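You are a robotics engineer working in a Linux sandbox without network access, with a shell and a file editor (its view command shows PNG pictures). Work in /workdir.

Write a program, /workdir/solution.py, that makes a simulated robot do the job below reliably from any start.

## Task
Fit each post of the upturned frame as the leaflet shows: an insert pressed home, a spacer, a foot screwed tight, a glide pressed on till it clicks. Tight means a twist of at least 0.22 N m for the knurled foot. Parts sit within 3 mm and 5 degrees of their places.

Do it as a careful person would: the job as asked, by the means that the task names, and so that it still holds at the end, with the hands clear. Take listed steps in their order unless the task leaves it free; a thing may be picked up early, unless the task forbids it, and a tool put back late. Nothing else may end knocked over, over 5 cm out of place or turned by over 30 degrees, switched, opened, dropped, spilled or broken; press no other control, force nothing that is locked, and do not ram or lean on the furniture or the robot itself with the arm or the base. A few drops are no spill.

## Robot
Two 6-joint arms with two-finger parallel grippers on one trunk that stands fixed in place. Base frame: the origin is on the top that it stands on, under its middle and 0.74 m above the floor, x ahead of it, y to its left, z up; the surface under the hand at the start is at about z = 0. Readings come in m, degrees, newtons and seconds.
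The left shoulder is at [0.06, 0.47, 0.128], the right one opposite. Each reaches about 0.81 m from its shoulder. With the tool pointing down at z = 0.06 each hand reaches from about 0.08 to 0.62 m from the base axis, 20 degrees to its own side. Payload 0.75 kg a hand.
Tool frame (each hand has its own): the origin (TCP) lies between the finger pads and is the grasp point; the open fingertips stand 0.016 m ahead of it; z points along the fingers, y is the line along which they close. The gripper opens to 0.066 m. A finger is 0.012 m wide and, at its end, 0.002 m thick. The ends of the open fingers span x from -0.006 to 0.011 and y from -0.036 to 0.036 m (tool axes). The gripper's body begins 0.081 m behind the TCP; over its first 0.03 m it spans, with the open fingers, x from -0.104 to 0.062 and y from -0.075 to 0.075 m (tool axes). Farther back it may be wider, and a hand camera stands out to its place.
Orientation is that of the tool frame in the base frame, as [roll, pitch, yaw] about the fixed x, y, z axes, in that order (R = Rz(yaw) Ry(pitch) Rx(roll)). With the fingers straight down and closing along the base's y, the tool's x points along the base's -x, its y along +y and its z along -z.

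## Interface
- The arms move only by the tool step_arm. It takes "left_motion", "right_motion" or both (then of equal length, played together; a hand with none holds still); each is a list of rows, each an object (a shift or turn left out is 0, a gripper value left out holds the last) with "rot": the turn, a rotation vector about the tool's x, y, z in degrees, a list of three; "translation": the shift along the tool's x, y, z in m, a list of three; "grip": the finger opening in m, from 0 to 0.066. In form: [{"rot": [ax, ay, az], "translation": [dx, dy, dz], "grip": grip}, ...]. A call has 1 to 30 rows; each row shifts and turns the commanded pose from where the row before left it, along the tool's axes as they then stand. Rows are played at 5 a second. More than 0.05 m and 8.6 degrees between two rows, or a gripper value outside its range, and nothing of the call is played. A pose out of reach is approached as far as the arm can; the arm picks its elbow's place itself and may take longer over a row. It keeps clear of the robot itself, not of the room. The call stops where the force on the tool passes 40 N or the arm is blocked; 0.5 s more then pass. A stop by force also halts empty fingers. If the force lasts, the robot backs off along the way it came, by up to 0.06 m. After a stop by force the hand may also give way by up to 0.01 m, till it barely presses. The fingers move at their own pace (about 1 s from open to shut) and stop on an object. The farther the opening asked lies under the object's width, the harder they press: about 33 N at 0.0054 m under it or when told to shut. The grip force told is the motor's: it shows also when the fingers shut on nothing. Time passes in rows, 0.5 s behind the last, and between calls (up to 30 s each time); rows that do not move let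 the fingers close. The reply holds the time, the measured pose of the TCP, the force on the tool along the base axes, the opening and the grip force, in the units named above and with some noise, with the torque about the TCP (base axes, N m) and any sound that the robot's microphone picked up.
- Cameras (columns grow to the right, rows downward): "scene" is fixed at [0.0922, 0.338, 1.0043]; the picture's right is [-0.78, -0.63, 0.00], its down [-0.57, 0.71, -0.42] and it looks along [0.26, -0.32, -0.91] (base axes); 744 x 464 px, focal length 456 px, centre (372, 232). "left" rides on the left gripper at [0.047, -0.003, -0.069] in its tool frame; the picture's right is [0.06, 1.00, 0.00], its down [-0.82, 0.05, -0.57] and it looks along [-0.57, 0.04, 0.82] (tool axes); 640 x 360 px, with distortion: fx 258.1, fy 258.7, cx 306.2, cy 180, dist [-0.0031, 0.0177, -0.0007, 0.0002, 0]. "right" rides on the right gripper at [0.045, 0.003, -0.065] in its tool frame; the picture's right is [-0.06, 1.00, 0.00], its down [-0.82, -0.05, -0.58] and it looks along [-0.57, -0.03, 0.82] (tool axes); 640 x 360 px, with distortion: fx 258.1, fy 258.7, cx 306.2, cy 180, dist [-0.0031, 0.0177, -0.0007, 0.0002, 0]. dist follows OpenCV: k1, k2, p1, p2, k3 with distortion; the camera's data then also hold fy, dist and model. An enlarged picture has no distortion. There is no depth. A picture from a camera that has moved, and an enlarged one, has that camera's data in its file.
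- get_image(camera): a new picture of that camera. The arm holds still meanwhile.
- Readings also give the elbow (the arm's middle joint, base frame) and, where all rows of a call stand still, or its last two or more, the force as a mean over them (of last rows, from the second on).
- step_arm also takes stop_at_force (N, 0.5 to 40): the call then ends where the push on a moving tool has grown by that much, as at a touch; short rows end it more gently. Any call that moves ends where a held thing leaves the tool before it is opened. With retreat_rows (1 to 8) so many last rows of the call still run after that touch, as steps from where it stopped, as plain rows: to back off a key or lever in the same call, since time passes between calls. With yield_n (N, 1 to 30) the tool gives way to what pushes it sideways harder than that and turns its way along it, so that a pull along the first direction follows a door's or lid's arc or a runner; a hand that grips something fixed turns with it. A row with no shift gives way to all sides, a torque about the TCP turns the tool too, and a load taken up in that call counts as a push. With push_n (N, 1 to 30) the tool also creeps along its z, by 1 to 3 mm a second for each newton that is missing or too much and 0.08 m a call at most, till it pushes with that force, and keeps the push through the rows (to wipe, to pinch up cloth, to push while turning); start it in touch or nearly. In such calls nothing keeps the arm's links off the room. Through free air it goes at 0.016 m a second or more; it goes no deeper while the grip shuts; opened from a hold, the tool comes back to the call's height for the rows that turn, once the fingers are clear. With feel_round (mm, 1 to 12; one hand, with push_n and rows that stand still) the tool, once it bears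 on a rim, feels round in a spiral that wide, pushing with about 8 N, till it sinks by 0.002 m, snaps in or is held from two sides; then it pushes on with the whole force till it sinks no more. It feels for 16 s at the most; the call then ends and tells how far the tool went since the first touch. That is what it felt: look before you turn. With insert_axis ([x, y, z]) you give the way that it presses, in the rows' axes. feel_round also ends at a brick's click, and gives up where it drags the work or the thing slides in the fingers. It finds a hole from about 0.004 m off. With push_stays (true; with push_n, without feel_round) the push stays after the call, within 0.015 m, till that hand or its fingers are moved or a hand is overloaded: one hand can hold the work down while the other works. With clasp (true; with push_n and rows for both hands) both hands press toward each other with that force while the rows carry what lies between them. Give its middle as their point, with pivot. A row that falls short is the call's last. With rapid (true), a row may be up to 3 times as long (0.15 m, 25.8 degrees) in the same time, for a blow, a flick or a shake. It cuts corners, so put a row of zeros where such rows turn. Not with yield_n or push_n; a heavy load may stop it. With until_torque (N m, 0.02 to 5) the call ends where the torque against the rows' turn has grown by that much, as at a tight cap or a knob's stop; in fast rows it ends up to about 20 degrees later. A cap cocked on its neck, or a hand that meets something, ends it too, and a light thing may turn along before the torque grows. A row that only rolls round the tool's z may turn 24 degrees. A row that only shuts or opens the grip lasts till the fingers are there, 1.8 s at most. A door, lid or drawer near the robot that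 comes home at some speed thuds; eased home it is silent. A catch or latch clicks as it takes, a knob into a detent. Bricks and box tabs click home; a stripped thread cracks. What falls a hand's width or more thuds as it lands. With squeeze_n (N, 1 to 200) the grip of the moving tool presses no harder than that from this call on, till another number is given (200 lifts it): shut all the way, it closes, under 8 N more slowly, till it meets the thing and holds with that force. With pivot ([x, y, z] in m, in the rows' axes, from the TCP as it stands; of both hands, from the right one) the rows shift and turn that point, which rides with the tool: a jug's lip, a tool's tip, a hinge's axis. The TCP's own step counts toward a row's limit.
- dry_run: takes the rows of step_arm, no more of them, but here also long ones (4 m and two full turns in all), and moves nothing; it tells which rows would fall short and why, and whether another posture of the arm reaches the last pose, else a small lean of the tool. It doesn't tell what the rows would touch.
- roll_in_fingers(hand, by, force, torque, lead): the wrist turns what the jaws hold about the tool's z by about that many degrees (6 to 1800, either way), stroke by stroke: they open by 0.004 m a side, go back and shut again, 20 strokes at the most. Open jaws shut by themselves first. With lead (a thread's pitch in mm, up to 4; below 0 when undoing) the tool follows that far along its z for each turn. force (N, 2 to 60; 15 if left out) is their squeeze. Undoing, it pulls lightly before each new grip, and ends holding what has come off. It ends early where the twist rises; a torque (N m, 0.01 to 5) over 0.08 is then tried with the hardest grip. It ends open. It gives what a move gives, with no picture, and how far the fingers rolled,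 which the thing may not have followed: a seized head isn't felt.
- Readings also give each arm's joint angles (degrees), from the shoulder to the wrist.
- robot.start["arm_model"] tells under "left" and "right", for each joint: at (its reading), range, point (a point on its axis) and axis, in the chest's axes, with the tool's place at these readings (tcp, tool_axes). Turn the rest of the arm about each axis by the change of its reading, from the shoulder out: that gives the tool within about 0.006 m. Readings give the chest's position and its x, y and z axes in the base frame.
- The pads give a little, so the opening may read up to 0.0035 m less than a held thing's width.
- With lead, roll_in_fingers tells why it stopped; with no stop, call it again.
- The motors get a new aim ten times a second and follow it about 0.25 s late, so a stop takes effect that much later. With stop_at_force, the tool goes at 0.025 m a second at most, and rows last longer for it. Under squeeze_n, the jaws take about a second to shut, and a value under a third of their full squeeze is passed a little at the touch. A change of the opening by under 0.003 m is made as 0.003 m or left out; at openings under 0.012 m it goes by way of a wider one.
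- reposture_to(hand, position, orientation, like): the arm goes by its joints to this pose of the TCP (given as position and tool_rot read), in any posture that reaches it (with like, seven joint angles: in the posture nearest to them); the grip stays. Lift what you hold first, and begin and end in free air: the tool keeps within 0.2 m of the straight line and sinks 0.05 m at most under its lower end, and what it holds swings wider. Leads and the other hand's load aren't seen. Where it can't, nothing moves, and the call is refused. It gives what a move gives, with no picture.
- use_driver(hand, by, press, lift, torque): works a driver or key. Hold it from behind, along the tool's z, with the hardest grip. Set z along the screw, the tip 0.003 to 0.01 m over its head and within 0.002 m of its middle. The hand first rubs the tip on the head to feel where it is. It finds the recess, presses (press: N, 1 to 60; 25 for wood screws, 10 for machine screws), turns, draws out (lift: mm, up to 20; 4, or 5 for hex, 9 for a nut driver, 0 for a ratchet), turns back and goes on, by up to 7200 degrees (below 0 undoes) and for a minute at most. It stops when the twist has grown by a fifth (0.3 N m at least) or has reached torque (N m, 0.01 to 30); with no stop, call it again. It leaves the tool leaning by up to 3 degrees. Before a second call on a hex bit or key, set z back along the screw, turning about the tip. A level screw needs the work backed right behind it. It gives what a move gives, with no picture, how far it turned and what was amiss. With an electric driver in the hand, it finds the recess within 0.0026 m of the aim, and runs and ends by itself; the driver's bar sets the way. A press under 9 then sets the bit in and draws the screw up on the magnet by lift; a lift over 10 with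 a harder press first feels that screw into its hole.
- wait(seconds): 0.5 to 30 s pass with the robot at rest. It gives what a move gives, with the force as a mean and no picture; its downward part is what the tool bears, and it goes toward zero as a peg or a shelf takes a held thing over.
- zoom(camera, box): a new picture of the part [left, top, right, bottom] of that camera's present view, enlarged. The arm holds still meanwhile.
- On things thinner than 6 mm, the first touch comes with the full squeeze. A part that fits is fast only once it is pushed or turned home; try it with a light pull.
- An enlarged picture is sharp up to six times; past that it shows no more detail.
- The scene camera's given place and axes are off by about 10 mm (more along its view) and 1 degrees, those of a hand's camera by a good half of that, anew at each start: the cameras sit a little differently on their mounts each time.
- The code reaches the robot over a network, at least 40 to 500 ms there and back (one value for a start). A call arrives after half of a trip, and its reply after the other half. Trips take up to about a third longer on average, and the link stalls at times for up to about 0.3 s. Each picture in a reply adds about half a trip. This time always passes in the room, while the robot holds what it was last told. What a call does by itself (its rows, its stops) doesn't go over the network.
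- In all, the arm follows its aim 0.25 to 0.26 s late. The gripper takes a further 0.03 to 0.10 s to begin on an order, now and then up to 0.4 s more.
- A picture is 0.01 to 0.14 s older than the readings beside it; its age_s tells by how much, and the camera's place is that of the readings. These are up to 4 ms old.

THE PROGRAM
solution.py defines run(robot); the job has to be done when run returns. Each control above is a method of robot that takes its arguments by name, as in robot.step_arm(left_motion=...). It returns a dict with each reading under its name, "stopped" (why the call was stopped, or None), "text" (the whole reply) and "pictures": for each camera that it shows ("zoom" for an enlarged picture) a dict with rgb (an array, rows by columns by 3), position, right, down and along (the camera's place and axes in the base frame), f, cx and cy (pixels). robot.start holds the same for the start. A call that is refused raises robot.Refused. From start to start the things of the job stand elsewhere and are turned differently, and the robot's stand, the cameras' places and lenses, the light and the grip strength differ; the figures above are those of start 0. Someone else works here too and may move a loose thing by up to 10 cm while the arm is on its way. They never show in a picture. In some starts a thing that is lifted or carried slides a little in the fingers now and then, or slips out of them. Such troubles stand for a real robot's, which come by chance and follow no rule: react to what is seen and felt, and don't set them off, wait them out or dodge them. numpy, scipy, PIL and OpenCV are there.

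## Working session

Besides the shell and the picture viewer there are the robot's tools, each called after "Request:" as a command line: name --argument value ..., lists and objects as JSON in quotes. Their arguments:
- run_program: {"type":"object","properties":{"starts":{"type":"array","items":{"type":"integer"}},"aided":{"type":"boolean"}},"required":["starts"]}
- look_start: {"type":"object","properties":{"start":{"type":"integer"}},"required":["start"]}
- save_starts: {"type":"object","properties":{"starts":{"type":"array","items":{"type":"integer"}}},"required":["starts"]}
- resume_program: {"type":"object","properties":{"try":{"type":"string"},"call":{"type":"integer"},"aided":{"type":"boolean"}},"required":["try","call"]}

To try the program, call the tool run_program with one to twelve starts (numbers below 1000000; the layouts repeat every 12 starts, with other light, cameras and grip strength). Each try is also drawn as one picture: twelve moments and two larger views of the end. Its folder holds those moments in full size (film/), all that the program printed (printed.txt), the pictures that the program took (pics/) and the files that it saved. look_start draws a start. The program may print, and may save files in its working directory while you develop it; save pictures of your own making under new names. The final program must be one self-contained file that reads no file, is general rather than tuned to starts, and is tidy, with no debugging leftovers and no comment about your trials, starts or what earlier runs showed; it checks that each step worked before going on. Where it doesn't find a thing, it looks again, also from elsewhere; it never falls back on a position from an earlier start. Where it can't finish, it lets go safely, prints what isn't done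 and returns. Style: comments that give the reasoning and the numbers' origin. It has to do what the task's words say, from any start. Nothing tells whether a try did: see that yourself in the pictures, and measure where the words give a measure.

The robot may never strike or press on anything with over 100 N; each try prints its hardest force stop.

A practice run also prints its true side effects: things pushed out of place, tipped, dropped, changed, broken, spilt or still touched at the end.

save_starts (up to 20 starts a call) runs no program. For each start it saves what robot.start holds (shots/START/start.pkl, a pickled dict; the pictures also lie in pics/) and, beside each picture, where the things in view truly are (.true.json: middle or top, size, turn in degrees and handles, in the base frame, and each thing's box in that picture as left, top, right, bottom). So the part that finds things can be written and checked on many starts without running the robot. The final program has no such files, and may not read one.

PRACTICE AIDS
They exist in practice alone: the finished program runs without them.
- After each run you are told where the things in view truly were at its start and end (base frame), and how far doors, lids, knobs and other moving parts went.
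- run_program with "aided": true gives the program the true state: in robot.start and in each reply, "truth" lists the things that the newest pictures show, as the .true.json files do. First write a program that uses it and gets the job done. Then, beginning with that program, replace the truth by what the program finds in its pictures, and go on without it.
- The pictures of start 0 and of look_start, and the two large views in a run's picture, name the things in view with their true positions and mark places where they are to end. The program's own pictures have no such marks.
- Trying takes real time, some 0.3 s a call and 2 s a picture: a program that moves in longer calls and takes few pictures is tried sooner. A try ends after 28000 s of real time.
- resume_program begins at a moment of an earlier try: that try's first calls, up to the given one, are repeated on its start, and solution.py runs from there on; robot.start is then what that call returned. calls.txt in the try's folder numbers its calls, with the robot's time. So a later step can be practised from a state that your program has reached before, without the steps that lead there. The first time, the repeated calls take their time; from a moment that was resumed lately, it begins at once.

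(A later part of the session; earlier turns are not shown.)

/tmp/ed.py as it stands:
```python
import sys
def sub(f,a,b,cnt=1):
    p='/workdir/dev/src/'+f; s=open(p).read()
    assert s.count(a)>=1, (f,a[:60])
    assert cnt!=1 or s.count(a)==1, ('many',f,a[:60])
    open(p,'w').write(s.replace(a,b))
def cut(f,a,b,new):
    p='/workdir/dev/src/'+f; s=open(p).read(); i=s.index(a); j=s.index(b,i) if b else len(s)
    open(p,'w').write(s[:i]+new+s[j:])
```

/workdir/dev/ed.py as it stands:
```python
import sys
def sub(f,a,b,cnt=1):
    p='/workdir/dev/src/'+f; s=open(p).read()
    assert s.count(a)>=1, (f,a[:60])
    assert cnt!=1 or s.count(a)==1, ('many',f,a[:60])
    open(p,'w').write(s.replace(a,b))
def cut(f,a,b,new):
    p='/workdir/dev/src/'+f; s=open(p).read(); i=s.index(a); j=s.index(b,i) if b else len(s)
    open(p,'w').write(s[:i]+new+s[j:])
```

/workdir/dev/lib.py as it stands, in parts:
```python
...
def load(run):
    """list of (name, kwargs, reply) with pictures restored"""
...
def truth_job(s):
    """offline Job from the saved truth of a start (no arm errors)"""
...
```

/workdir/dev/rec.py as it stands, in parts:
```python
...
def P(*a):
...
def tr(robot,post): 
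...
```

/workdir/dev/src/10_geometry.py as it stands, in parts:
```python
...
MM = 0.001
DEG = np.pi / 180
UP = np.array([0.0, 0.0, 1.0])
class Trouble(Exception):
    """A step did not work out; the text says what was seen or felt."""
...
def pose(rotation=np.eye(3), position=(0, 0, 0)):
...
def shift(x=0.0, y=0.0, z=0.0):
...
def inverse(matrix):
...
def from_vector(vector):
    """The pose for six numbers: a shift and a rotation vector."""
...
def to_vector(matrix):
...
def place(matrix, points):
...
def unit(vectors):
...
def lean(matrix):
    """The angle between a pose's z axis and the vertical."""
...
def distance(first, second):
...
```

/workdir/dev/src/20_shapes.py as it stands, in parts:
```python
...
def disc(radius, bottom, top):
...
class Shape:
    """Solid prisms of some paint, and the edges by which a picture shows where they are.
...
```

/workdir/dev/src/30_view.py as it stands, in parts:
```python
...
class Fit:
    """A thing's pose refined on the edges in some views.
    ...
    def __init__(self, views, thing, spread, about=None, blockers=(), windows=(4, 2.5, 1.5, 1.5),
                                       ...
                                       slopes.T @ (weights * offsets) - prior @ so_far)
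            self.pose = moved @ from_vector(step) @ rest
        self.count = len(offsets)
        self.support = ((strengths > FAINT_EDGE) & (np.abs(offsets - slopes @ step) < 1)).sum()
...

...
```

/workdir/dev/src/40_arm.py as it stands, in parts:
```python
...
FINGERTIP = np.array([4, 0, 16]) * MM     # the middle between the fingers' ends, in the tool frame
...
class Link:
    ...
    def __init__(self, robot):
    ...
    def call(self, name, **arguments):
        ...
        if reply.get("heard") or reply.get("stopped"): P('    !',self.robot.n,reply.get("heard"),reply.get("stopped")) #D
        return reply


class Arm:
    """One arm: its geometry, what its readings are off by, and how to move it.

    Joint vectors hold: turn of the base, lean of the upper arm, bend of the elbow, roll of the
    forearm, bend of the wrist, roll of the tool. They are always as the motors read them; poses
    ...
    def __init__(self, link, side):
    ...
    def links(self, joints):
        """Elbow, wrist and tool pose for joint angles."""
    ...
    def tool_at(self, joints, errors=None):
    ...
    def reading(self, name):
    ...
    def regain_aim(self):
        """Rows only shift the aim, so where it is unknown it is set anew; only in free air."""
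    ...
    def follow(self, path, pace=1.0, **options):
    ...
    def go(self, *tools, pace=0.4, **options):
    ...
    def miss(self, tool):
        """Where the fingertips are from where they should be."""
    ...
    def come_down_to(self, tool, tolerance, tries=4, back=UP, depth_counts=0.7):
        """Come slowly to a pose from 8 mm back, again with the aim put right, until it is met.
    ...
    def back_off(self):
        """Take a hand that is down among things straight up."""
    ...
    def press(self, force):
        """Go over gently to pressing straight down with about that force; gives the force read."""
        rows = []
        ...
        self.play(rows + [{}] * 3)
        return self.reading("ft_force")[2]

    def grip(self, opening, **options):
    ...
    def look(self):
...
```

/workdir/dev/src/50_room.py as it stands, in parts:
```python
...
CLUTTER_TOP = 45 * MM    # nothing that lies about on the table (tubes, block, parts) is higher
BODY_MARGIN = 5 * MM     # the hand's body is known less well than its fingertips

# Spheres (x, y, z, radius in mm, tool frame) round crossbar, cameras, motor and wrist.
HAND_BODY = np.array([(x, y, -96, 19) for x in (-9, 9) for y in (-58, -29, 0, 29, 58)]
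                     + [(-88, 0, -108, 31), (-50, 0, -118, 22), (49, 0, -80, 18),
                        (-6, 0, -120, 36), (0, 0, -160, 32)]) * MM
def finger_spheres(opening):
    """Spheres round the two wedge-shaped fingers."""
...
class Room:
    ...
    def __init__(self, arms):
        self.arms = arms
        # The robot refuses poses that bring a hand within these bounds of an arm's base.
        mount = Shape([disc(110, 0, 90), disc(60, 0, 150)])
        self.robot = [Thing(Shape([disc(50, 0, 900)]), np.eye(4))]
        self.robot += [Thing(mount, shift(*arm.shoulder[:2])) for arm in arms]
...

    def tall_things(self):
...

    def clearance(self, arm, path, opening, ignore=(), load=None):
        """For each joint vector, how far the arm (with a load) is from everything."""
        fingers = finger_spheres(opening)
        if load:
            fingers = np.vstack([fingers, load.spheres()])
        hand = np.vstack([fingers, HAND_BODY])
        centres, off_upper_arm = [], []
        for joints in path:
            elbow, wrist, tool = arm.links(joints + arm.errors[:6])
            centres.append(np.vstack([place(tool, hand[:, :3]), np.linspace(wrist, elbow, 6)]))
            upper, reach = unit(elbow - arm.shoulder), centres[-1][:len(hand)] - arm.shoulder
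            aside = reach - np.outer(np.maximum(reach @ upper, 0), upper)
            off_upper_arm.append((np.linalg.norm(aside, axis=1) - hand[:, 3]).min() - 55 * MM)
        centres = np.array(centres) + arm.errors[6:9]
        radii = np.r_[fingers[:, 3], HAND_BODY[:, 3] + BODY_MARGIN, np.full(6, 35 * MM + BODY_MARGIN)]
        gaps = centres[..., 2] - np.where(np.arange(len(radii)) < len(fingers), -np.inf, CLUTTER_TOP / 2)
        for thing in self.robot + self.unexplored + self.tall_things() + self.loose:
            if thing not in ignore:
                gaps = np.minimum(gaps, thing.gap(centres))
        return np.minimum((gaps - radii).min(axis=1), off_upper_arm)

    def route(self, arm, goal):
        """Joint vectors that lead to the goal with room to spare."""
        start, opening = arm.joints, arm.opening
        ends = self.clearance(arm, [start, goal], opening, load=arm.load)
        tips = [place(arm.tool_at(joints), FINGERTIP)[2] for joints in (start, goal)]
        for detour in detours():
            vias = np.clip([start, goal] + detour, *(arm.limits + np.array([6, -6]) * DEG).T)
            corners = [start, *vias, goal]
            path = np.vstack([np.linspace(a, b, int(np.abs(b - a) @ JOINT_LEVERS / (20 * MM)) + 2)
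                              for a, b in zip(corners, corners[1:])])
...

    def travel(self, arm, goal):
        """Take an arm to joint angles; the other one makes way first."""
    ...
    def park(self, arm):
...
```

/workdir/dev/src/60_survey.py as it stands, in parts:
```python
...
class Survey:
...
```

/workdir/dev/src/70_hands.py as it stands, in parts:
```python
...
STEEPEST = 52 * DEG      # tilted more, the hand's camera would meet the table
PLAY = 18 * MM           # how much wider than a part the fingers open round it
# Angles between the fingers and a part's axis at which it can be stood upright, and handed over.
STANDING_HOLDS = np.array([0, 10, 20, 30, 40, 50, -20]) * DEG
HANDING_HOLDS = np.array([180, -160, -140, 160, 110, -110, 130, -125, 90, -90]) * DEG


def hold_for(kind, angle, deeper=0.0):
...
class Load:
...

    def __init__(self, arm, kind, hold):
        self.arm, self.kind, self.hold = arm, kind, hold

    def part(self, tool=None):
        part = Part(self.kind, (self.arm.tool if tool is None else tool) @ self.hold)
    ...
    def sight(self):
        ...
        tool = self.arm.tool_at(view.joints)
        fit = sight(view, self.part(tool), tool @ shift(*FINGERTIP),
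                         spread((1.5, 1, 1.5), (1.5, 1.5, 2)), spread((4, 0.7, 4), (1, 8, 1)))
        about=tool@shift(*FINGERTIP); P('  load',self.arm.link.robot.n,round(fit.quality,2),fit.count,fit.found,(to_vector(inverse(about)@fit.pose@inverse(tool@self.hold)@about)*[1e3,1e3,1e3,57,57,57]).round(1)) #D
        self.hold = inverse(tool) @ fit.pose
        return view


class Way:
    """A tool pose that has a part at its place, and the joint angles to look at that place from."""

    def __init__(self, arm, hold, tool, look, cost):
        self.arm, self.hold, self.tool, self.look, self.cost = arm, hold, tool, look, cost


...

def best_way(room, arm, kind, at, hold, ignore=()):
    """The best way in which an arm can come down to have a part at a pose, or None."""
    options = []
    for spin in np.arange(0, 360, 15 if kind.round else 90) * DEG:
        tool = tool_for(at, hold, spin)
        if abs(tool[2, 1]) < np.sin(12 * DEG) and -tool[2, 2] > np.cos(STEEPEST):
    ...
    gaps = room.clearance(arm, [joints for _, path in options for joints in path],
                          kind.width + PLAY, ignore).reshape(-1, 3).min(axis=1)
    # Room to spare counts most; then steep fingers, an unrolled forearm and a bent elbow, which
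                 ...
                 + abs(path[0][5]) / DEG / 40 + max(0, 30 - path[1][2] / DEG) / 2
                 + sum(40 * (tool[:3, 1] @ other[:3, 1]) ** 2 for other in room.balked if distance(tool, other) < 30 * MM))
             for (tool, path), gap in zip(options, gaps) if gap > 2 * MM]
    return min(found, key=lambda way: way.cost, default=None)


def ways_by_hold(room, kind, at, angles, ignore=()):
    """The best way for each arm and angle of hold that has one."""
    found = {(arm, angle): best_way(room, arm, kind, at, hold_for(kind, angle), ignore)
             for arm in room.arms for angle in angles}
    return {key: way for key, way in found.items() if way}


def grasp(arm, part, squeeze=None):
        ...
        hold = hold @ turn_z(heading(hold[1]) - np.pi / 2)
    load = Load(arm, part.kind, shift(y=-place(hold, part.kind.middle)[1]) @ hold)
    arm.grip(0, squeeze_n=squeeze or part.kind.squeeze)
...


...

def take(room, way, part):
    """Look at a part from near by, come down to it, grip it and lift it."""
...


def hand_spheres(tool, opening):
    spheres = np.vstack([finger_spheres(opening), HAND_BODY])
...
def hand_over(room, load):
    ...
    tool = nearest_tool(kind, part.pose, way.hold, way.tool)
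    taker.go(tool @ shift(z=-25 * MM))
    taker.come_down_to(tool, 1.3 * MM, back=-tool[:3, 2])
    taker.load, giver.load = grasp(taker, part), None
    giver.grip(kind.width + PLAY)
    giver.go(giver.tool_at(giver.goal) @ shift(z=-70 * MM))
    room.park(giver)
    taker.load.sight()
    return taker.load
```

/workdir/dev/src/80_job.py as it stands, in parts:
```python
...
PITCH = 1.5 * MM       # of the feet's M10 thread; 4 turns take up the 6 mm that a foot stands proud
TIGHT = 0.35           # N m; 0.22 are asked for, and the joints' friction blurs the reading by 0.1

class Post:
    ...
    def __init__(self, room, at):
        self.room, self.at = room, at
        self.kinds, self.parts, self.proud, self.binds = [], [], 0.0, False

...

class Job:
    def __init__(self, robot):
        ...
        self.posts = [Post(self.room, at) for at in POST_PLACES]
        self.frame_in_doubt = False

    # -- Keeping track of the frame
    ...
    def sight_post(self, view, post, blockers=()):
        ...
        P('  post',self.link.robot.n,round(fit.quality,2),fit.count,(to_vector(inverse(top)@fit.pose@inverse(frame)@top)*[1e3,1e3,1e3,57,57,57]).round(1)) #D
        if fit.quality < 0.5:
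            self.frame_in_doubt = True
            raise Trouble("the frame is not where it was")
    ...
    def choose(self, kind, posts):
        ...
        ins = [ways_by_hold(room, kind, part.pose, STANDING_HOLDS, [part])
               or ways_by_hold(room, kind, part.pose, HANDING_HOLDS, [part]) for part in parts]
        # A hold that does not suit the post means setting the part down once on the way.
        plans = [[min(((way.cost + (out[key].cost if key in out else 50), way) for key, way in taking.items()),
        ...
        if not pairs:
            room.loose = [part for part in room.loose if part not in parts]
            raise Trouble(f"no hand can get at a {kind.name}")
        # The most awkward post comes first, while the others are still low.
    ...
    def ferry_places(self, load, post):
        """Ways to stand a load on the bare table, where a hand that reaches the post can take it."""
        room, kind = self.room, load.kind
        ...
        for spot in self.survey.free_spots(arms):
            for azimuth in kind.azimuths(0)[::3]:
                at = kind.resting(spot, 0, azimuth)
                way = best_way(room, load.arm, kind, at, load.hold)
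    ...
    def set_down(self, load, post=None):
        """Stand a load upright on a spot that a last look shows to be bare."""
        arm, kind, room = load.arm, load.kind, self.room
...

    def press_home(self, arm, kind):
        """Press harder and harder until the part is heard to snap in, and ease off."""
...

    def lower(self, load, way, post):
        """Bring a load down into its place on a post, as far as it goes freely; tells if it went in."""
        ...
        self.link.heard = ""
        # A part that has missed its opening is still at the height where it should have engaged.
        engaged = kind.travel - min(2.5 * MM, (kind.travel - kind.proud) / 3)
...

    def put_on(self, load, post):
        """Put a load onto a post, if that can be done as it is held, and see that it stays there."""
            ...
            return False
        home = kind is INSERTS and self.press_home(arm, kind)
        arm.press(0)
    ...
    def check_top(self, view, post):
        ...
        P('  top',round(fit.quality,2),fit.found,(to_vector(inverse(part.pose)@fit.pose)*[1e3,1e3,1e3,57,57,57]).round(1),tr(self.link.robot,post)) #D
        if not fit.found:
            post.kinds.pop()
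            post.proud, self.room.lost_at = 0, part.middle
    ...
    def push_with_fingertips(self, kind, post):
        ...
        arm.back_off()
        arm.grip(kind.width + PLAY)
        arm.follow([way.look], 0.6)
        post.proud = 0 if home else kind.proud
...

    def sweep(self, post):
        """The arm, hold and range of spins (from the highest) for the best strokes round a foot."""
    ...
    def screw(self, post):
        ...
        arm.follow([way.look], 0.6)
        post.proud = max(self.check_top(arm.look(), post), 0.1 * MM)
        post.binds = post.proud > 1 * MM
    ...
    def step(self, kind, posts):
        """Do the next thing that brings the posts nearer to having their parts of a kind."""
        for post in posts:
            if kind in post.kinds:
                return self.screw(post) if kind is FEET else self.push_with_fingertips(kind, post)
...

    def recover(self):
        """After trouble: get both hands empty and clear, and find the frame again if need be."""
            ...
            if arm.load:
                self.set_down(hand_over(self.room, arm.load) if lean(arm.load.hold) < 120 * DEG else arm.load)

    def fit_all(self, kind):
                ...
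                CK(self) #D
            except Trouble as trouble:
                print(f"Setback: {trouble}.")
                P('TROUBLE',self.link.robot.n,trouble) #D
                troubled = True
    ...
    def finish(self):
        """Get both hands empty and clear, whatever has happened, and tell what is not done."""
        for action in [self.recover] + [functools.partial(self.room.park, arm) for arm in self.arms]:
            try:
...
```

```bash
cd /workdir/runs; grep -h "^  meet" 016_start2/out.txt 013_start5/out.txt | cut -c1-110 | head -8; grep -h "^  load" 016_start*/out.txt | sort -k3 -n | head -8; tail -5 016_start2/out.txt | cut -c1-200; tail -12 016_start2/printed.txt | cut -c1-200
```

```text
  meet 638 6 0.71 False [ 0.9  2.7  0.8  0.2 -0.8 -0. ] [ -41.   20.   85. -103.   50.  -83.] [33. 18. 90. 98.
  meet 645 6 0.89 False [-0.6  4.6 -1.3  3.   1.3 -0. ] [ -41.   20.   85. -101.   50.  -84.] [33. 18. 89. 98.
  meet 652 6 0.87 False [-1.4  3.4 -2.7  1.2  2.2 -0. ] [ -41.   20.   85. -100.   49.  -85.] [33. 18. 89. 98.
  meet 659 6 0.79 False [ 0.2  3.4 -0.8  1.1 -0.5 -0.1] [ -41.   20.   85. -101.   49.  -84.] [33. 18. 89. 98.
  meet 666 6 0.87 False [-0.4  4.  -1.3  2.1  0.5 -0. ] [ -41.   20.   84. -100.   51.  -85.] [33. 18. 89. 98.
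  meet 673 6 0.8 False [ 0.7  2.8  0.8  0.7 -1.1 -0.1] [ -41.   20.   84. -100.   50.  -85.] [33. 18. 89. 98. 
  meet 680 6 0.83 False [ 0.2  3.9 -1.4  1.6 -0.8 -0. ] [ -41.   20.   84. -100.   49.  -86.] [33. 18. 89. 98.
  meet 687 6 0.84 False [ 0.2  3.5 -1.6  1.4 -0.6 -0.1] [-41.  19.  84. -99.  48. -86.] [33. 18. 89. 98. 59. -
  load 735 0.05 57 False [26.7 14.3 11.3 -3.4 -3.8 -4.4]
  load 728 0.33 166 False [-0.7  0.6  3.3  0.6  0.5 -0.1]
  load 721 0.56 174 True [-0.3  0.2  0.7 -0.1  0.3 -0. ]
  load 565 0.58 175 True [-0.2  0.8 -2.3 -1.4  1.2 -0.1]
  load 104 0.62 149 True [-1.   1.5 -0.8  0.5 -0.7 -0.9]
  load 637 0.62 177 True [ 0.2  0.3 -1.4 -0.1  0.6 -0. ]
  load 679 0.62 177 True [ 0.1  0.1 -0.  -0.4  0.4 -0. ]
  load 707 0.62 176 True [-0.  -0.   0.1  0.1 -0.1 -0. ]
TROUBLE 722 the right camera does not make out the foot in the other hand
  load 728 0.33 166 False [-0.7  0.6  3.3  0.6  0.5 -0.1]
  meet 729 6 0.21 False [ 15.  -61.2 -67.9  -8.8  -2.5  -2.2] [-41.  19.  85. -99.  48. -86.] [33. 18. 89. 98. 59. -2.]
TROUBLE 729 the right camera does not make out the foot in the other hand
  load 735 0.05 57 False [26.7 14.3 11.3 -3.4 -3.8 -4.4]
    fit = sight_part(taker.look(), part, part.pose @ shift(*kind.middle),
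                     spread((3, 3, 3), (2, 2, 3)), spread((7, 7, 4), (2, 2, 3)))
  File "solution.py", line 1320, in sight_part
    fit = Fit([view], part, far, about, blockers, start=move @ part.pose)
  File "solution.py", line 470, in __init__
    step = np.linalg.solve(self.information + prior,
                           slopes.T @ (weights * offsets) - prior @ so_far)
    r = gufunc(a, b, signature=signature)
    raise LinAlgError("Singular matrix")
numpy.linalg.LinAlgError: Singular matrix
```

```bash
cd /tmp; cat > /tmp/e.py <<'EOF'
from ed import *
sub('30_view.py','''            self.pose = moved @ from_vector(step) @ rest
''','''            # Going by way of the six numbers keeps rounding errors from skewing the axes.
            self.pose = from_vector(to_vector(moved @ from_vector(step) @ rest))
''')
# ---- own body on the read pose
cut('50_room.py','''        # The robot refuses poses''','''        self.robot = [''','''        # The robot refuses to bring a hand nearer to an arm's base than this, as dry runs tell.
        mount = Shape([disc(109, 0, 45), disc(98, 0, 80), disc(82, 0, 105), disc(64, 0, 155)])
''')
cut('50_room.py','''    def clearance(self''','''    def route(self''','''    def clearance(self, arm, path, opening, ignore=(), load=None):
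        """For each joint vector, how far the arm (with a load) is from everything."""
        fingers = finger_spheres(opening)
        if load:
            fingers = np.vstack([fingers, load.spheres()])
        hand = np.vstack([fingers, HAND_BODY])
        radii = np.r_[hand[:, 3], np.full(6, FOREARM_RADIUS)]

        def centres_at(joints):
            elbow, wrist, tool = arm.links(joints)
            return np.vstack([place(tool, hand[:, :3]), np.linspace(wrist, elbow, 6)])

        centres = np.array([centres_at(joints + arm.errors[:6]) for joints in path]) + arm.errors[6:9]
        is_body = np.arange(len(radii)) >= len(fingers)
        gaps = np.where(is_body, centres[..., 2] - CLUTTER_TOP / 2, np.inf)
        for thing in self.unexplored + self.tall_things() + self.loose:
            if thing not in ignore:
                gaps = np.minimum(gaps, thing.gap(centres))
        gaps -= is_body * BODY_MARGIN
        # The robot keeps clear of itself by its own readings, so those count here.
        centres = np.array([centres_at(joints) for joints in path])
        for thing in self.robot:
            gaps = np.minimum(gaps, thing.gap(centres))
        upper = unit(centres[:, -1:] - arm.shoulder)
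        reach = centres[:, :len(hand)] - arm.shoulder
        aside = reach - upper * np.maximum((reach * upper).sum(axis=2, keepdims=True), 0)
        gaps[:, :len(hand)] = np.minimum(gaps[:, :len(hand)], np.linalg.norm(aside, axis=2) - UPPER_ARM_RADIUS)
        return (gaps - radii).min(axis=1)

''')
sub('50_room.py','''BODY_MARGIN = 5 * MM     # the hand's body is known less well than its fingertips
''','''BODY_MARGIN = 5 * MM     # the hand's body is known less well than its fingertips
FOREARM_RADIUS, UPPER_ARM_RADIUS = 35 * MM, 55 * MM
''')
# ---- loads, ways
sub('70_hands.py','''PLAY = 18 * MM           # how much wider than a part the fingers open round it
''','''PLAY = 18 * MM           # how much wider than a part the fingers open round it
TIGHT_PLAY = 11 * MM     # the same where there is little room
''')
sub('70_hands.py','''HANDING_HOLDS = np.array([180, -160, -140, 160, 110, -110, 130, -125, 90, -90]) * DEG
''','''HANDING_HOLDS = np.array([180, -160, -140, 160, 110, -110, 130, -125, 90, -90]) * DEG
ALL_HOLDS = np.arange(-180, 180, 5) * DEG
''')
sub('70_hands.py','''    def __init__(self, arm, kind, hold):
        self.arm, self.kind, self.hold = arm, kind, hold

    def part(''','''    def __init__(self, arm, part, hold):
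        self.arm, self.kind, self.hold = arm, part.kind, hold
        # Held from above it can be stood upright; else it can only be laid down the way it lay.
        self.upright = lean(hold) > 120 * DEG
        self.lean = 0 if self.upright else min(self.kind.leans, key=lambda angle: abs(angle - lean(part.pose)))

    def part(''')
cut('70_hands.py','''        fit = sight(view, self.part(tool)''','''class Way''','''        fit = sight(view, self.part(tool), tool @ shift(*FINGERTIP),
                    spread((1.5, 1, 1.5), (1.5, 1.5, 2)), spread((4, 0.7, 4), (1, 8, 1)))
        about=tool@shift(*FINGERTIP); P('  load',self.arm.link.robot.n,round(fit.quality,2),fit.count,(to_vector(inverse(about)@fit.pose@inverse(tool@self.hold)@about)*[1e3,1e3,1e3,57,57,57]).round(1)) #D
        if fit.quality > 0.5:
            self.hold = inverse(tool) @ fit.pose
        return view


''')
sub('70_hands.py','''    def __init__(self, arm, hold, tool, look, cost):
        self.arm, self.hold, self.tool, self.look, self.cost = arm, hold, tool, look, cost
''','''    def __init__(self, arm, hold, tool, look, cost, play=PLAY):
        self.arm, self.hold, self.tool, self.look, self.cost, self.play = arm, hold, tool, look, cost, play
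''')
sub('70_hands.py','''def best_way(room, arm, kind, at, hold, ignore=()):
    """The best way in which an arm can come down to have a part at a pose, or None."""
    options = []
    for spin in np.arange(0, 360, 15 if kind.round else 90) * DEG:
''','''def best_way(room, arm, kind, at, hold, ignore=(), cramped=False):
    """The best way in which an arm can come down to have a part at a pose, or None.

    Where it is cramped, the search is finer, the fingers open less, and half the margin has to do.
    """
    step, play, least_gap = (5, TIGHT_PLAY, -BODY_MARGIN / 2) if cramped else (15, PLAY, 2 * MM)
    options = []
    for spin in np.arange(0, 360, step if kind.round else 90) * DEG:
''')
sub('70_hands.py','''                          kind.width + PLAY, ignore).reshape(-1, 3).min(axis=1)''','''                          kind.width + play, ignore).reshape(-1, 3).min(axis=1)''')
sub('70_hands.py','''if distance(tool, other) < 30 * MM))
             for (tool, path), gap in zip(options, gaps) if gap > 2 * MM]''','''if distance(tool, other) < 30 * MM),
                 play)
             for (tool, path), gap in zip(options, gaps) if gap > least_gap]''')
sub('70_hands.py','''def ways_by_hold(room, kind, at, angles, ignore=()):
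    """The best way for each arm and angle of hold that has one."""
    found = {(arm, angle): best_way(room, arm, kind, at, hold_for(kind, angle), ignore)
''','''def ways_by_hold(room, kind, at, angles, ignore=(), cramped=False):
    """The best way for each arm and angle of hold that has one."""
    found = {(arm, angle): best_way(room, arm, kind, at, hold_for(kind, angle), ignore, cramped)
''')
sub('70_hands.py','''    load = Load(arm, part.kind, shift(y''','''    load = Load(arm, part, shift(y''')
sub('70_hands.py','''    arm.grip(kind.width + PLAY)
    arm.go(shift(z=20 * MM) @ arm.tool_at(arm.goal))''','''    arm.grip(kind.width + way.play)
    arm.go(shift(z=20 * MM) @ arm.tool_at(arm.goal))''')
cut('70_hands.py','''def take(room''','''def hand_spheres''','''def pick_up(way, kind, at):
    """From the way's look, come down to a part at a pose, grip it and lift it."""
    arm, tool = way.arm, nearest_tool(kind, at, way.hold, way.tool)
    if np.abs(to_vector(inverse(way.tool) @ tool)[3:]).max() > 15 * DEG:
        raise Trouble(f"the {kind.name} lies differently now")
    above = shift(z=kind.travel + 12 * MM) @ tool
    arm.go(above, pace=0.6)
    arm.come_down_to(tool, 1.3 * MM)
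    arm.load = grasp(arm, Part(kind, at))
    arm.go(above, pace=0.3)
    arm.follow([way.look], 0.6)
    return arm.load


def take(room, way, part):
    """Look at a part on the table from near by, and pick it up."""
    arm, kind = way.arm, part.kind
    arm.grip(kind.width + way.play)
    room.balked.append(way.tool)
    room.travel(arm, way.look)
    seen = find_part([arm.look()], kind, part.middle, room.tall_things(), contrast=0.2)
    room.lost_at = part.middle
    if seen is None:
        room.loose.remove(part)
        raise Trouble(f"the {kind.name} is no longer where it was")
    P(' take',arm.link.robot.n,kind.name,arm.side,(part.middle*1e3).round(),round((np.pi-lean(way.hold))/DEG),round(way.cost),round(way.play*1e3),round(seen.score,2),((seen.middle-part.middle)*1e3).round(1),round(lean(seen.pose)/DEG,1)) #D
    part.pose = seen.pose
    try:
        return pick_up(way, kind, part.pose)
    finally:
        # Once the fingers have held it, it is no longer there, whatever has happened since.
        if arm.load:
            room.balked.pop()
            room.loose.remove(part)


''')
sub('70_hands.py','''                     spread((3, 3, 3), (2, 2, 3)), spread((7, 7, 4), (2, 2, 3)))
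    P('  meet',taker.link.robot.n,round(way.cost),round(fit.quality,2),fit.found,''','''                spread((3, 3, 3), (2, 2, 3)), spread((7, 7, 4), (2, 2, 3)))
    P('  meet',taker.link.robot.n,round(way.cost),round(fit.quality,2),''')
sub('70_hands.py','''    if not fit.found:
        raise Trouble(f"the {taker.side} camera''','''    if fit.quality < 0.55:
        raise Trouble(f"the {taker.side} camera''')
# ---- job
sub('80_job.py','''        if fit.quality < 0.5:
            self.frame_in_doubt''','''        if fit.quality < 0.55:
            self.frame_in_doubt''')
sub('80_job.py','''               or ways_by_hold(room, kind, part.pose, HANDING_HOLDS, [part]) for part in parts]''','''               or ways_by_hold(room, kind, part.pose, HANDING_HOLDS, [part])
               or ways_by_hold(room, kind, part.pose, ALL_HOLDS, [part], cramped=True) for part in parts]''')
sub('80_job.py','''            room.loose = [part for part in room.loose if part not in parts]
''','''            # They are looked for afresh, in case they lie otherwise than it seemed.
            room.loose, room.lost_at = [part for part in room.loose if part not in parts], parts[0].middle
''')
sub('80_job.py','''"""Ways to stand a load on the bare table, where a hand that reaches the post can take it."""''','''"""Ways to put a load on the bare table, where a hand that reaches the post can take it."""''')
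sub('80_job.py','''            for azimuth in kind.azimuths(0)[::3]:
                at = kind.resting(spot, 0, azimuth)''','''            for azimuth in kind.azimuths(load.lean)[::3]:
                at = kind.resting(spot, load.lean, azimuth)''')
sub('80_job.py','''"""Stand a load upright on a spot that a last look shows to be bare."""''','''"""Put a load down on a spot that a last look shows to be bare."""''')
cut('80_job.py','''    def press_home(''','''    def lower(''','''    def press_home(self, arm, most):
        """Press harder and harder, up to a force as read, until a part is heard to snap in."""
        for _ in range(10):
            felt = np.linalg.norm(arm.reading("ft_force"))
            if self.link.has_snapped() or felt > most - 2:
                break
            # A joint that sticks and then slips makes the force jump, so the steps stay small.
            arm.press(arm.pressing + min(most - felt, 6 if felt > 12 else 10))
            P('   press',round(arm.pressing),arm.reading('ft_force'),(arm.miss(arm.tool_at(arm.goal))*1e3).round(1)) #D
        arm.press(0)

    def wiggle(self, arm):
        """Rub a held part round in a spiral, out to 2 mm and back, so that it drops into its recess."""
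        centre = arm.tool_at(arm.goal)
        angles = np.linspace(0, 8 * np.pi, 41)
        radii = 2 * MM * np.sin(angles / 8)
        arm.go(*[shift(radius * np.cos(angle), radius * np.sin(angle)) @ centre
                 for radius, angle in zip(radii, angles)])

''')
sub('40_arm.py','''        return reply


class Arm:''','''        return reply

    def has_snapped(self):
        return "snap" in self.heard or "click" in self.heard


class Arm:''')
sub('40_arm.py','''        """Go over gently to pressing straight down with about that force; gives the force read."""''','''        """Go over gently to pressing straight down with about that force."""''')
sub('40_arm.py','''        return self.reading("ft_force")[2]
''','')
cut('80_job.py','''        # A part that has missed its opening''','''    def put_on(''','''        if kind is SPACERS:
            # Its recess has a sharp rim and 0.4 mm of play, which is less than the arm is sure of.
            arm.go(shift(z=-1 * MM) @ tool, pace=0.1, stop_at_force=25)
            P('  in',(arm.miss(tool)*1e3).round(1),arm.reading('ft_force')) #D
            self.wiggle(arm)
            P('  wig',(arm.miss(tool)*1e3).round(1),arm.reading('ft_force')) #D
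            return True
        # A part that has missed its opening is still at the height where it should have engaged.
        engaged = kind.travel - min(2.5 * MM, (kind.travel - kind.proud) / 3)
        arm.go(shift(z=kind.travel - 6 * MM) @ tool, pace=0.1, stop_at_force=25)
        P('  in',(arm.miss(tool)*1e3).round(1),arm.reading('ft_force')) #D
        if arm.miss(tool)[2] > engaged:
            self.wiggle(arm)
            P('  wig',(arm.miss(tool)*1e3).round(1),arm.reading('ft_force')) #D
        if arm.miss(tool)[2] > engaged and kind is not GLIDES:
            arm.play([{}] * 5, push_n=8, feel_round=4, insert_axis=(-tool[2, :3]).tolist())
            arm.regain_aim()
            P('  felt',(arm.miss(tool)*1e3).round(1),arm.reading('ft_force')) #D
        if arm.miss(tool)[2] > engaged:
            arm.back_off()
            return False
        rest = kind.proud - 2 * MM - (arm.tool_at(arm.goal) - tool)[2, 3]
        if rest < 0:
            arm.go(shift(z=rest) @ arm.tool_at(arm.goal), pace=0.1, stop_at_force=25)
        P('  down',(arm.miss(tool)*1e3).round(1),arm.reading('ft_force')) #D
        return True

''')
EOF
python e.py
```

```text
(no output)
```

```bash
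cd /tmp; cat > /tmp/e.py <<'EOF'
from ed import *
sub('80_job.py','''TIGHT = 0.35 ''','''OFF_CENTRE = 2.5 * MM  # a part that is seen farther from its post's axis has missed its place
TIGHT = 0.35 ''')
cut('80_job.py','''        self.kinds, self.parts, self.proud''','''class Job''','''        self.kinds, self.parts = [], []
        self.proud, self.askew, self.binds = 0.0, False, False

    def seat(self, kind):
        return self.room.frame.pose @ self.at @ shift(z=kind.seat)

    def heights(self):
        return [(kind, kind.seat + self.proud * (kind is self.kinds[-1])) for kind in self.kinds]

    def has(self, kind):
        return kind in self.kinds and not (kind is self.kinds[-1] and (self.proud or self.askew))

    def lose_top(self):
        self.room.lost_at = self.seat(self.kinds.pop())[:3, 3]
        self.room.fitted.remove(self.parts.pop())
        self.proud, self.askew, self.binds = 0.0, False, False


def is_askew(kind, offset):
    """Whether a part that is seen so far from its seat rests on the rim of its place."""
    return np.linalg.norm(offset[:2]) > OFF_CENTRE or offset[2] > kind.proud + 3.5 * MM


''')
cut('80_job.py','''        home = kind is INSERTS and self.press_home''','''    def sweep(''','''        proud = kind.proud
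        if kind is INSERTS:
            # Pushed any harder, it slides in the fingers. It can also stick cocked, far from home.
            self.press_home(arm, 27)
            proud = max(proud, load.part().pose[2, 3] - kind.seat - 1 * MM)
        view = release(arm, way)
        post.kinds.append(kind)
        post.proud = 0 if kind is not FEET and self.link.has_snapped() else proud
        post.askew = is_askew(kind, self.check_top(view, post)) and kind is not INSERTS
        return True

    def check_top(self, view, post):
        """See that a post's newest part is on it; gives its offset from its seat."""
        self.update_frame(self.room.frame.pose)
        kind, height = post.heights()[-1]
        if colour_match(view, kind, post.parts[-1].pose, contrast=0) > 0.2:
            part = Part(kind, self.sight_post(view, post) @ shift(z=height))
            fit = sight(view, part, part.pose @ shift(*kind.middle),
                        spread((1, 1, 1), (1, 1, 1)), spread((3, 3, 4), (3, 3, 3)))
            offset = place(fit.pose, kind.middle) - part.middle
            P('  top',round(fit.quality,2),round(colour_match(view, kind, fit.pose, contrast=0),2),(to_vector(inverse(part.pose)@fit.pose)*[1e3,1e3,1e3,57,57,57]).round(1),tr(self.link.robot,post)) #D
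            # What lies under a missing part has like edges, but another colour or a lower place.
            if (fit.quality > 0.55 and colour_match(view, kind, fit.pose, contrast=0) > 0.55
                    and post.proud + offset[2] > -4 * MM):
                if np.linalg.norm(offset[:2]) < OFF_CENTRE:
                    # One view cannot tell higher from nearer; centred on its post, it can to 0.3 mm.
                    fit = Fit([view], part, spread((0.2, 0.2, 5), (0.5, 0.5, 1)), start=fit.pose)
                    offset = place(fit.pose, kind.middle) - part.middle
                P('  height',round((post.proud + offset[2])*1e3,1),round(fit.quality,2)) #D
                return offset + post.proud * UP
        post.lose_top()
        raise Trouble(f"the {kind.name} is not on its post")

    def way_to_top(self, post):
        kind = post.kinds[-1]
        ways = ways_by_hold(self.room, kind, post.seat(kind), STANDING_HOLDS, post.parts)
        if not ways:
            raise Trouble(f"no hand can get at the {kind.name} on its post")
        return min(ways.values(), key=lambda way: way.cost)

    def take_back(self, post):
        """Take a part that sits askew off its post again."""
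        kind, way = post.kinds[-1], self.way_to_top(post)
        way.arm.grip(kind.width + PLAY)
        self.room.travel(way.arm, way.look)
        offset = self.check_top(way.arm.look(), post)
        try:
            return pick_up(way, kind, shift(*offset) @ post.seat(kind))
        finally:
            if way.arm.load:
                post.lose_top()

    def push_with_fingertips(self, post):
        """Press a part home from above."""
        kind, way = post.kinds[-1], self.way_to_top(post)
        arm = way.arm
        # So far apart, the tips bear on the floor of an insert's recess, either side of its thread.
        arm.grip(15 * MM)
        self.room.travel(arm, way.look)
        top = place(self.sight_post(arm.look(), post), [0, 0, kind.seat + kind.height - 3 * MM * (kind is INSERTS)])
        corners = place(way.tool, TIP_CORNERS)
        tool = shift(*top - [*corners.mean(axis=0)[:2], corners[:, 2].min()]) @ way.tool
        arm.go(shift(z=post.proud + 25 * MM) @ tool)
        arm.come_down_to(shift(z=post.proud + 6 * MM) @ tool, 1 * MM)
        self.link.heard = ""
        arm.go(tool, pace=0.1, stop_at_force=25)
        # Push fits take up to 25 N, the reading includes some friction, and the robot stops at 40 N.
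        self.press_home(arm, 36)
        arm.back_off()
        home = self.link.has_snapped()
        post.proud = 0 if home else post.proud
        arm.grip(kind.width + PLAY)
        arm.follow([way.look], 0.6)
        offset = self.check_top(arm.look(), post)
        # If it stays silent twice, it may have gone home earlier, which its height tells.
        if not (home or post.binds and offset[2] < kind.proud / 2):
            post.proud = max(offset[2], kind.proud)
            post.askew, post.binds = is_askew(kind, offset), True
            raise Trouble(f"the {kind.name} does not snap in")
        post.proud, post.binds = 0, False

''')
sub('80_job.py','''max(self.check_top(arm.look(), post), 0.1 * MM)''','''max(self.check_top(arm.look(), post)[2], 0.1 * MM)''')
cut('80_job.py','''        for post in posts:
            if kind in post.kinds:''','''    def recover''','''        post = next((post for post in posts if kind in post.kinds), None)
        if post and not post.askew:
            return self.screw(post) if kind is FEET else self.push_with_fingertips(post)
        if post:
            load = self.take_back(post)
        else:
            if not any(part.kind is kind for part in self.room.loose):
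                self.survey.search(kind)
            post, way, part = self.choose(kind, posts)
            load = take(self.room, way, part)
        if not load.upright:
            load = hand_over(self.room, load)
        if not self.put_on(load, post):
            self.set_down(load, post)

''')
sub('80_job.py','''                self.set_down(hand_over(self.room, arm.load) if lean(arm.load.hold) < 120 * DEG else arm.load)''','''                self.set_down(arm.load)''')
sub('80_job.py','''        for action in [self.recover] + [''','''        self.frame_in_doubt = False
        for action in [self.recover] * 2 + [''')
sub('80_job.py','''    except Trouble as trouble:
        print(f"Giving up: {trouble}.")
''','''    except Exception as trouble:
        print(f"Giving up: {trouble}.")
        P(traceback.format_exc()) #D
''')
cut('70_hands.py','''    taker.go(tool @ shift(z=-25''','''    room.park(giver)''','''    try:
        taker.go(tool @ shift(z=-25 * MM))
        taker.come_down_to(tool, 1.3 * MM, back=-tool[:3, 2])
        taker.load, giver.load = grasp(taker, part), None
    finally:
        # Whichever hand is empty now lets go and draws straight back.
        empty = taker if giver.load else giver
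        empty.grip(kind.width + PLAY)
        empty.go(empty.tool_at(empty.goal) @ shift(z=-70 * MM))
''')
EOF
python e.py; cd /workdir/dev; python build.py e0.py; cat > /tmp/r1.py <<'EOF'
exec(open('/workdir/dev/lib.py').read())
import time
rng=np.random.default_rng(1)
for s,xy,upto in [(3,(136,358),1),(8,(481,12),3),(8,(192,441),1),(11,(141,360),1),(9,(180,397),1),(7,(484,4),3)]:
    job=truth_job(s); room=job.room
    p=min(room.loose,key=lambda p:np.linalg.norm(p.middle[:2]*1e3-xy)); kind=p.kind
    for k in KINDS[:upto]:
        room.loose=[q for q in room.loose if q.kind is not k]
        for post in job.posts: post.kinds.append(k)
    job.update_frame(room.frame.pose); out=[]; t=time.time()
    for i in range(8):
        for a in job.arms: a.errors=rng.normal(size=15)*ERROR_SPREAD*.6
        w=ways_by_hold(room,kind,p.pose,STANDING_HOLDS,[p]); tier=1
        if not w: w=ways_by_hold(room,kind,p.pose,ALL_HOLDS,[p],True); tier=2
        b=min(w.items(),key=lambda x:x[1].cost,default=None)
        out.append(b and (tier,len(w),round(b[0][1]/DEG),round(b[1].cost)))
    print(s,xy,out,round(time.time()-t))
EOF
python /tmp/r1.py
```

```text
3 (136, 358) [(2, 10, -30, 21), (2, 6, -30, 27), (2, 4, -30, 29), (2, 9, -30, 23), (2, 6, -30, 27), None, (1, 1, 40, 31), (2, 6, -30, 27)] 12
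8 (481, 12) [(2, 6, 35, 34), (2, 10, -30, 30), (2, 9, -30, 29), (2, 6, 35, 33), (2, 10, -30, 29), (2, 8, -30, 31), (2, 10, -30, 29), (2, 6, 35, 33)] 10
8 (192, 441) [(1, 6, -20, 4), (1, 4, -20, 4), (1, 1, -20, 10), (1, 6, -20, 4), (1, 6, -20, 4), (1, 2, -20, 6), (2, 5, -15, 20), (1, 5, -20, 4)] 4
11 (141, 360) [(1, 3, -20, 15), (1, 4, -20, 15), (1, 4, -20, 13), (1, 3, -20, 15), (1, 3, -20, 15), (1, 1, -20, 18), (1, 2, -20, 15), (1, 3, -20, 15)] 2
9 (180, 397) [(1, 5, -20, 11), (1, 5, -20, 11), (1, 4, -20, 15), (1, 4, -20, 14), (1, 2, -20, 14), (1, 3, -20, 15), (1, 4, -20, 11), (1, 4, -20, 14)] 2
7 (484, 4) [(1, 3, 30, 26), (1, 3, 30, 24), (1, 2, 40, 32), (1, 3, 30, 30), (1, 3, 30, 25), (1, 3, 30, 25), (1, 4, 30, 26), (1, 3, 30, 27)] 1
```

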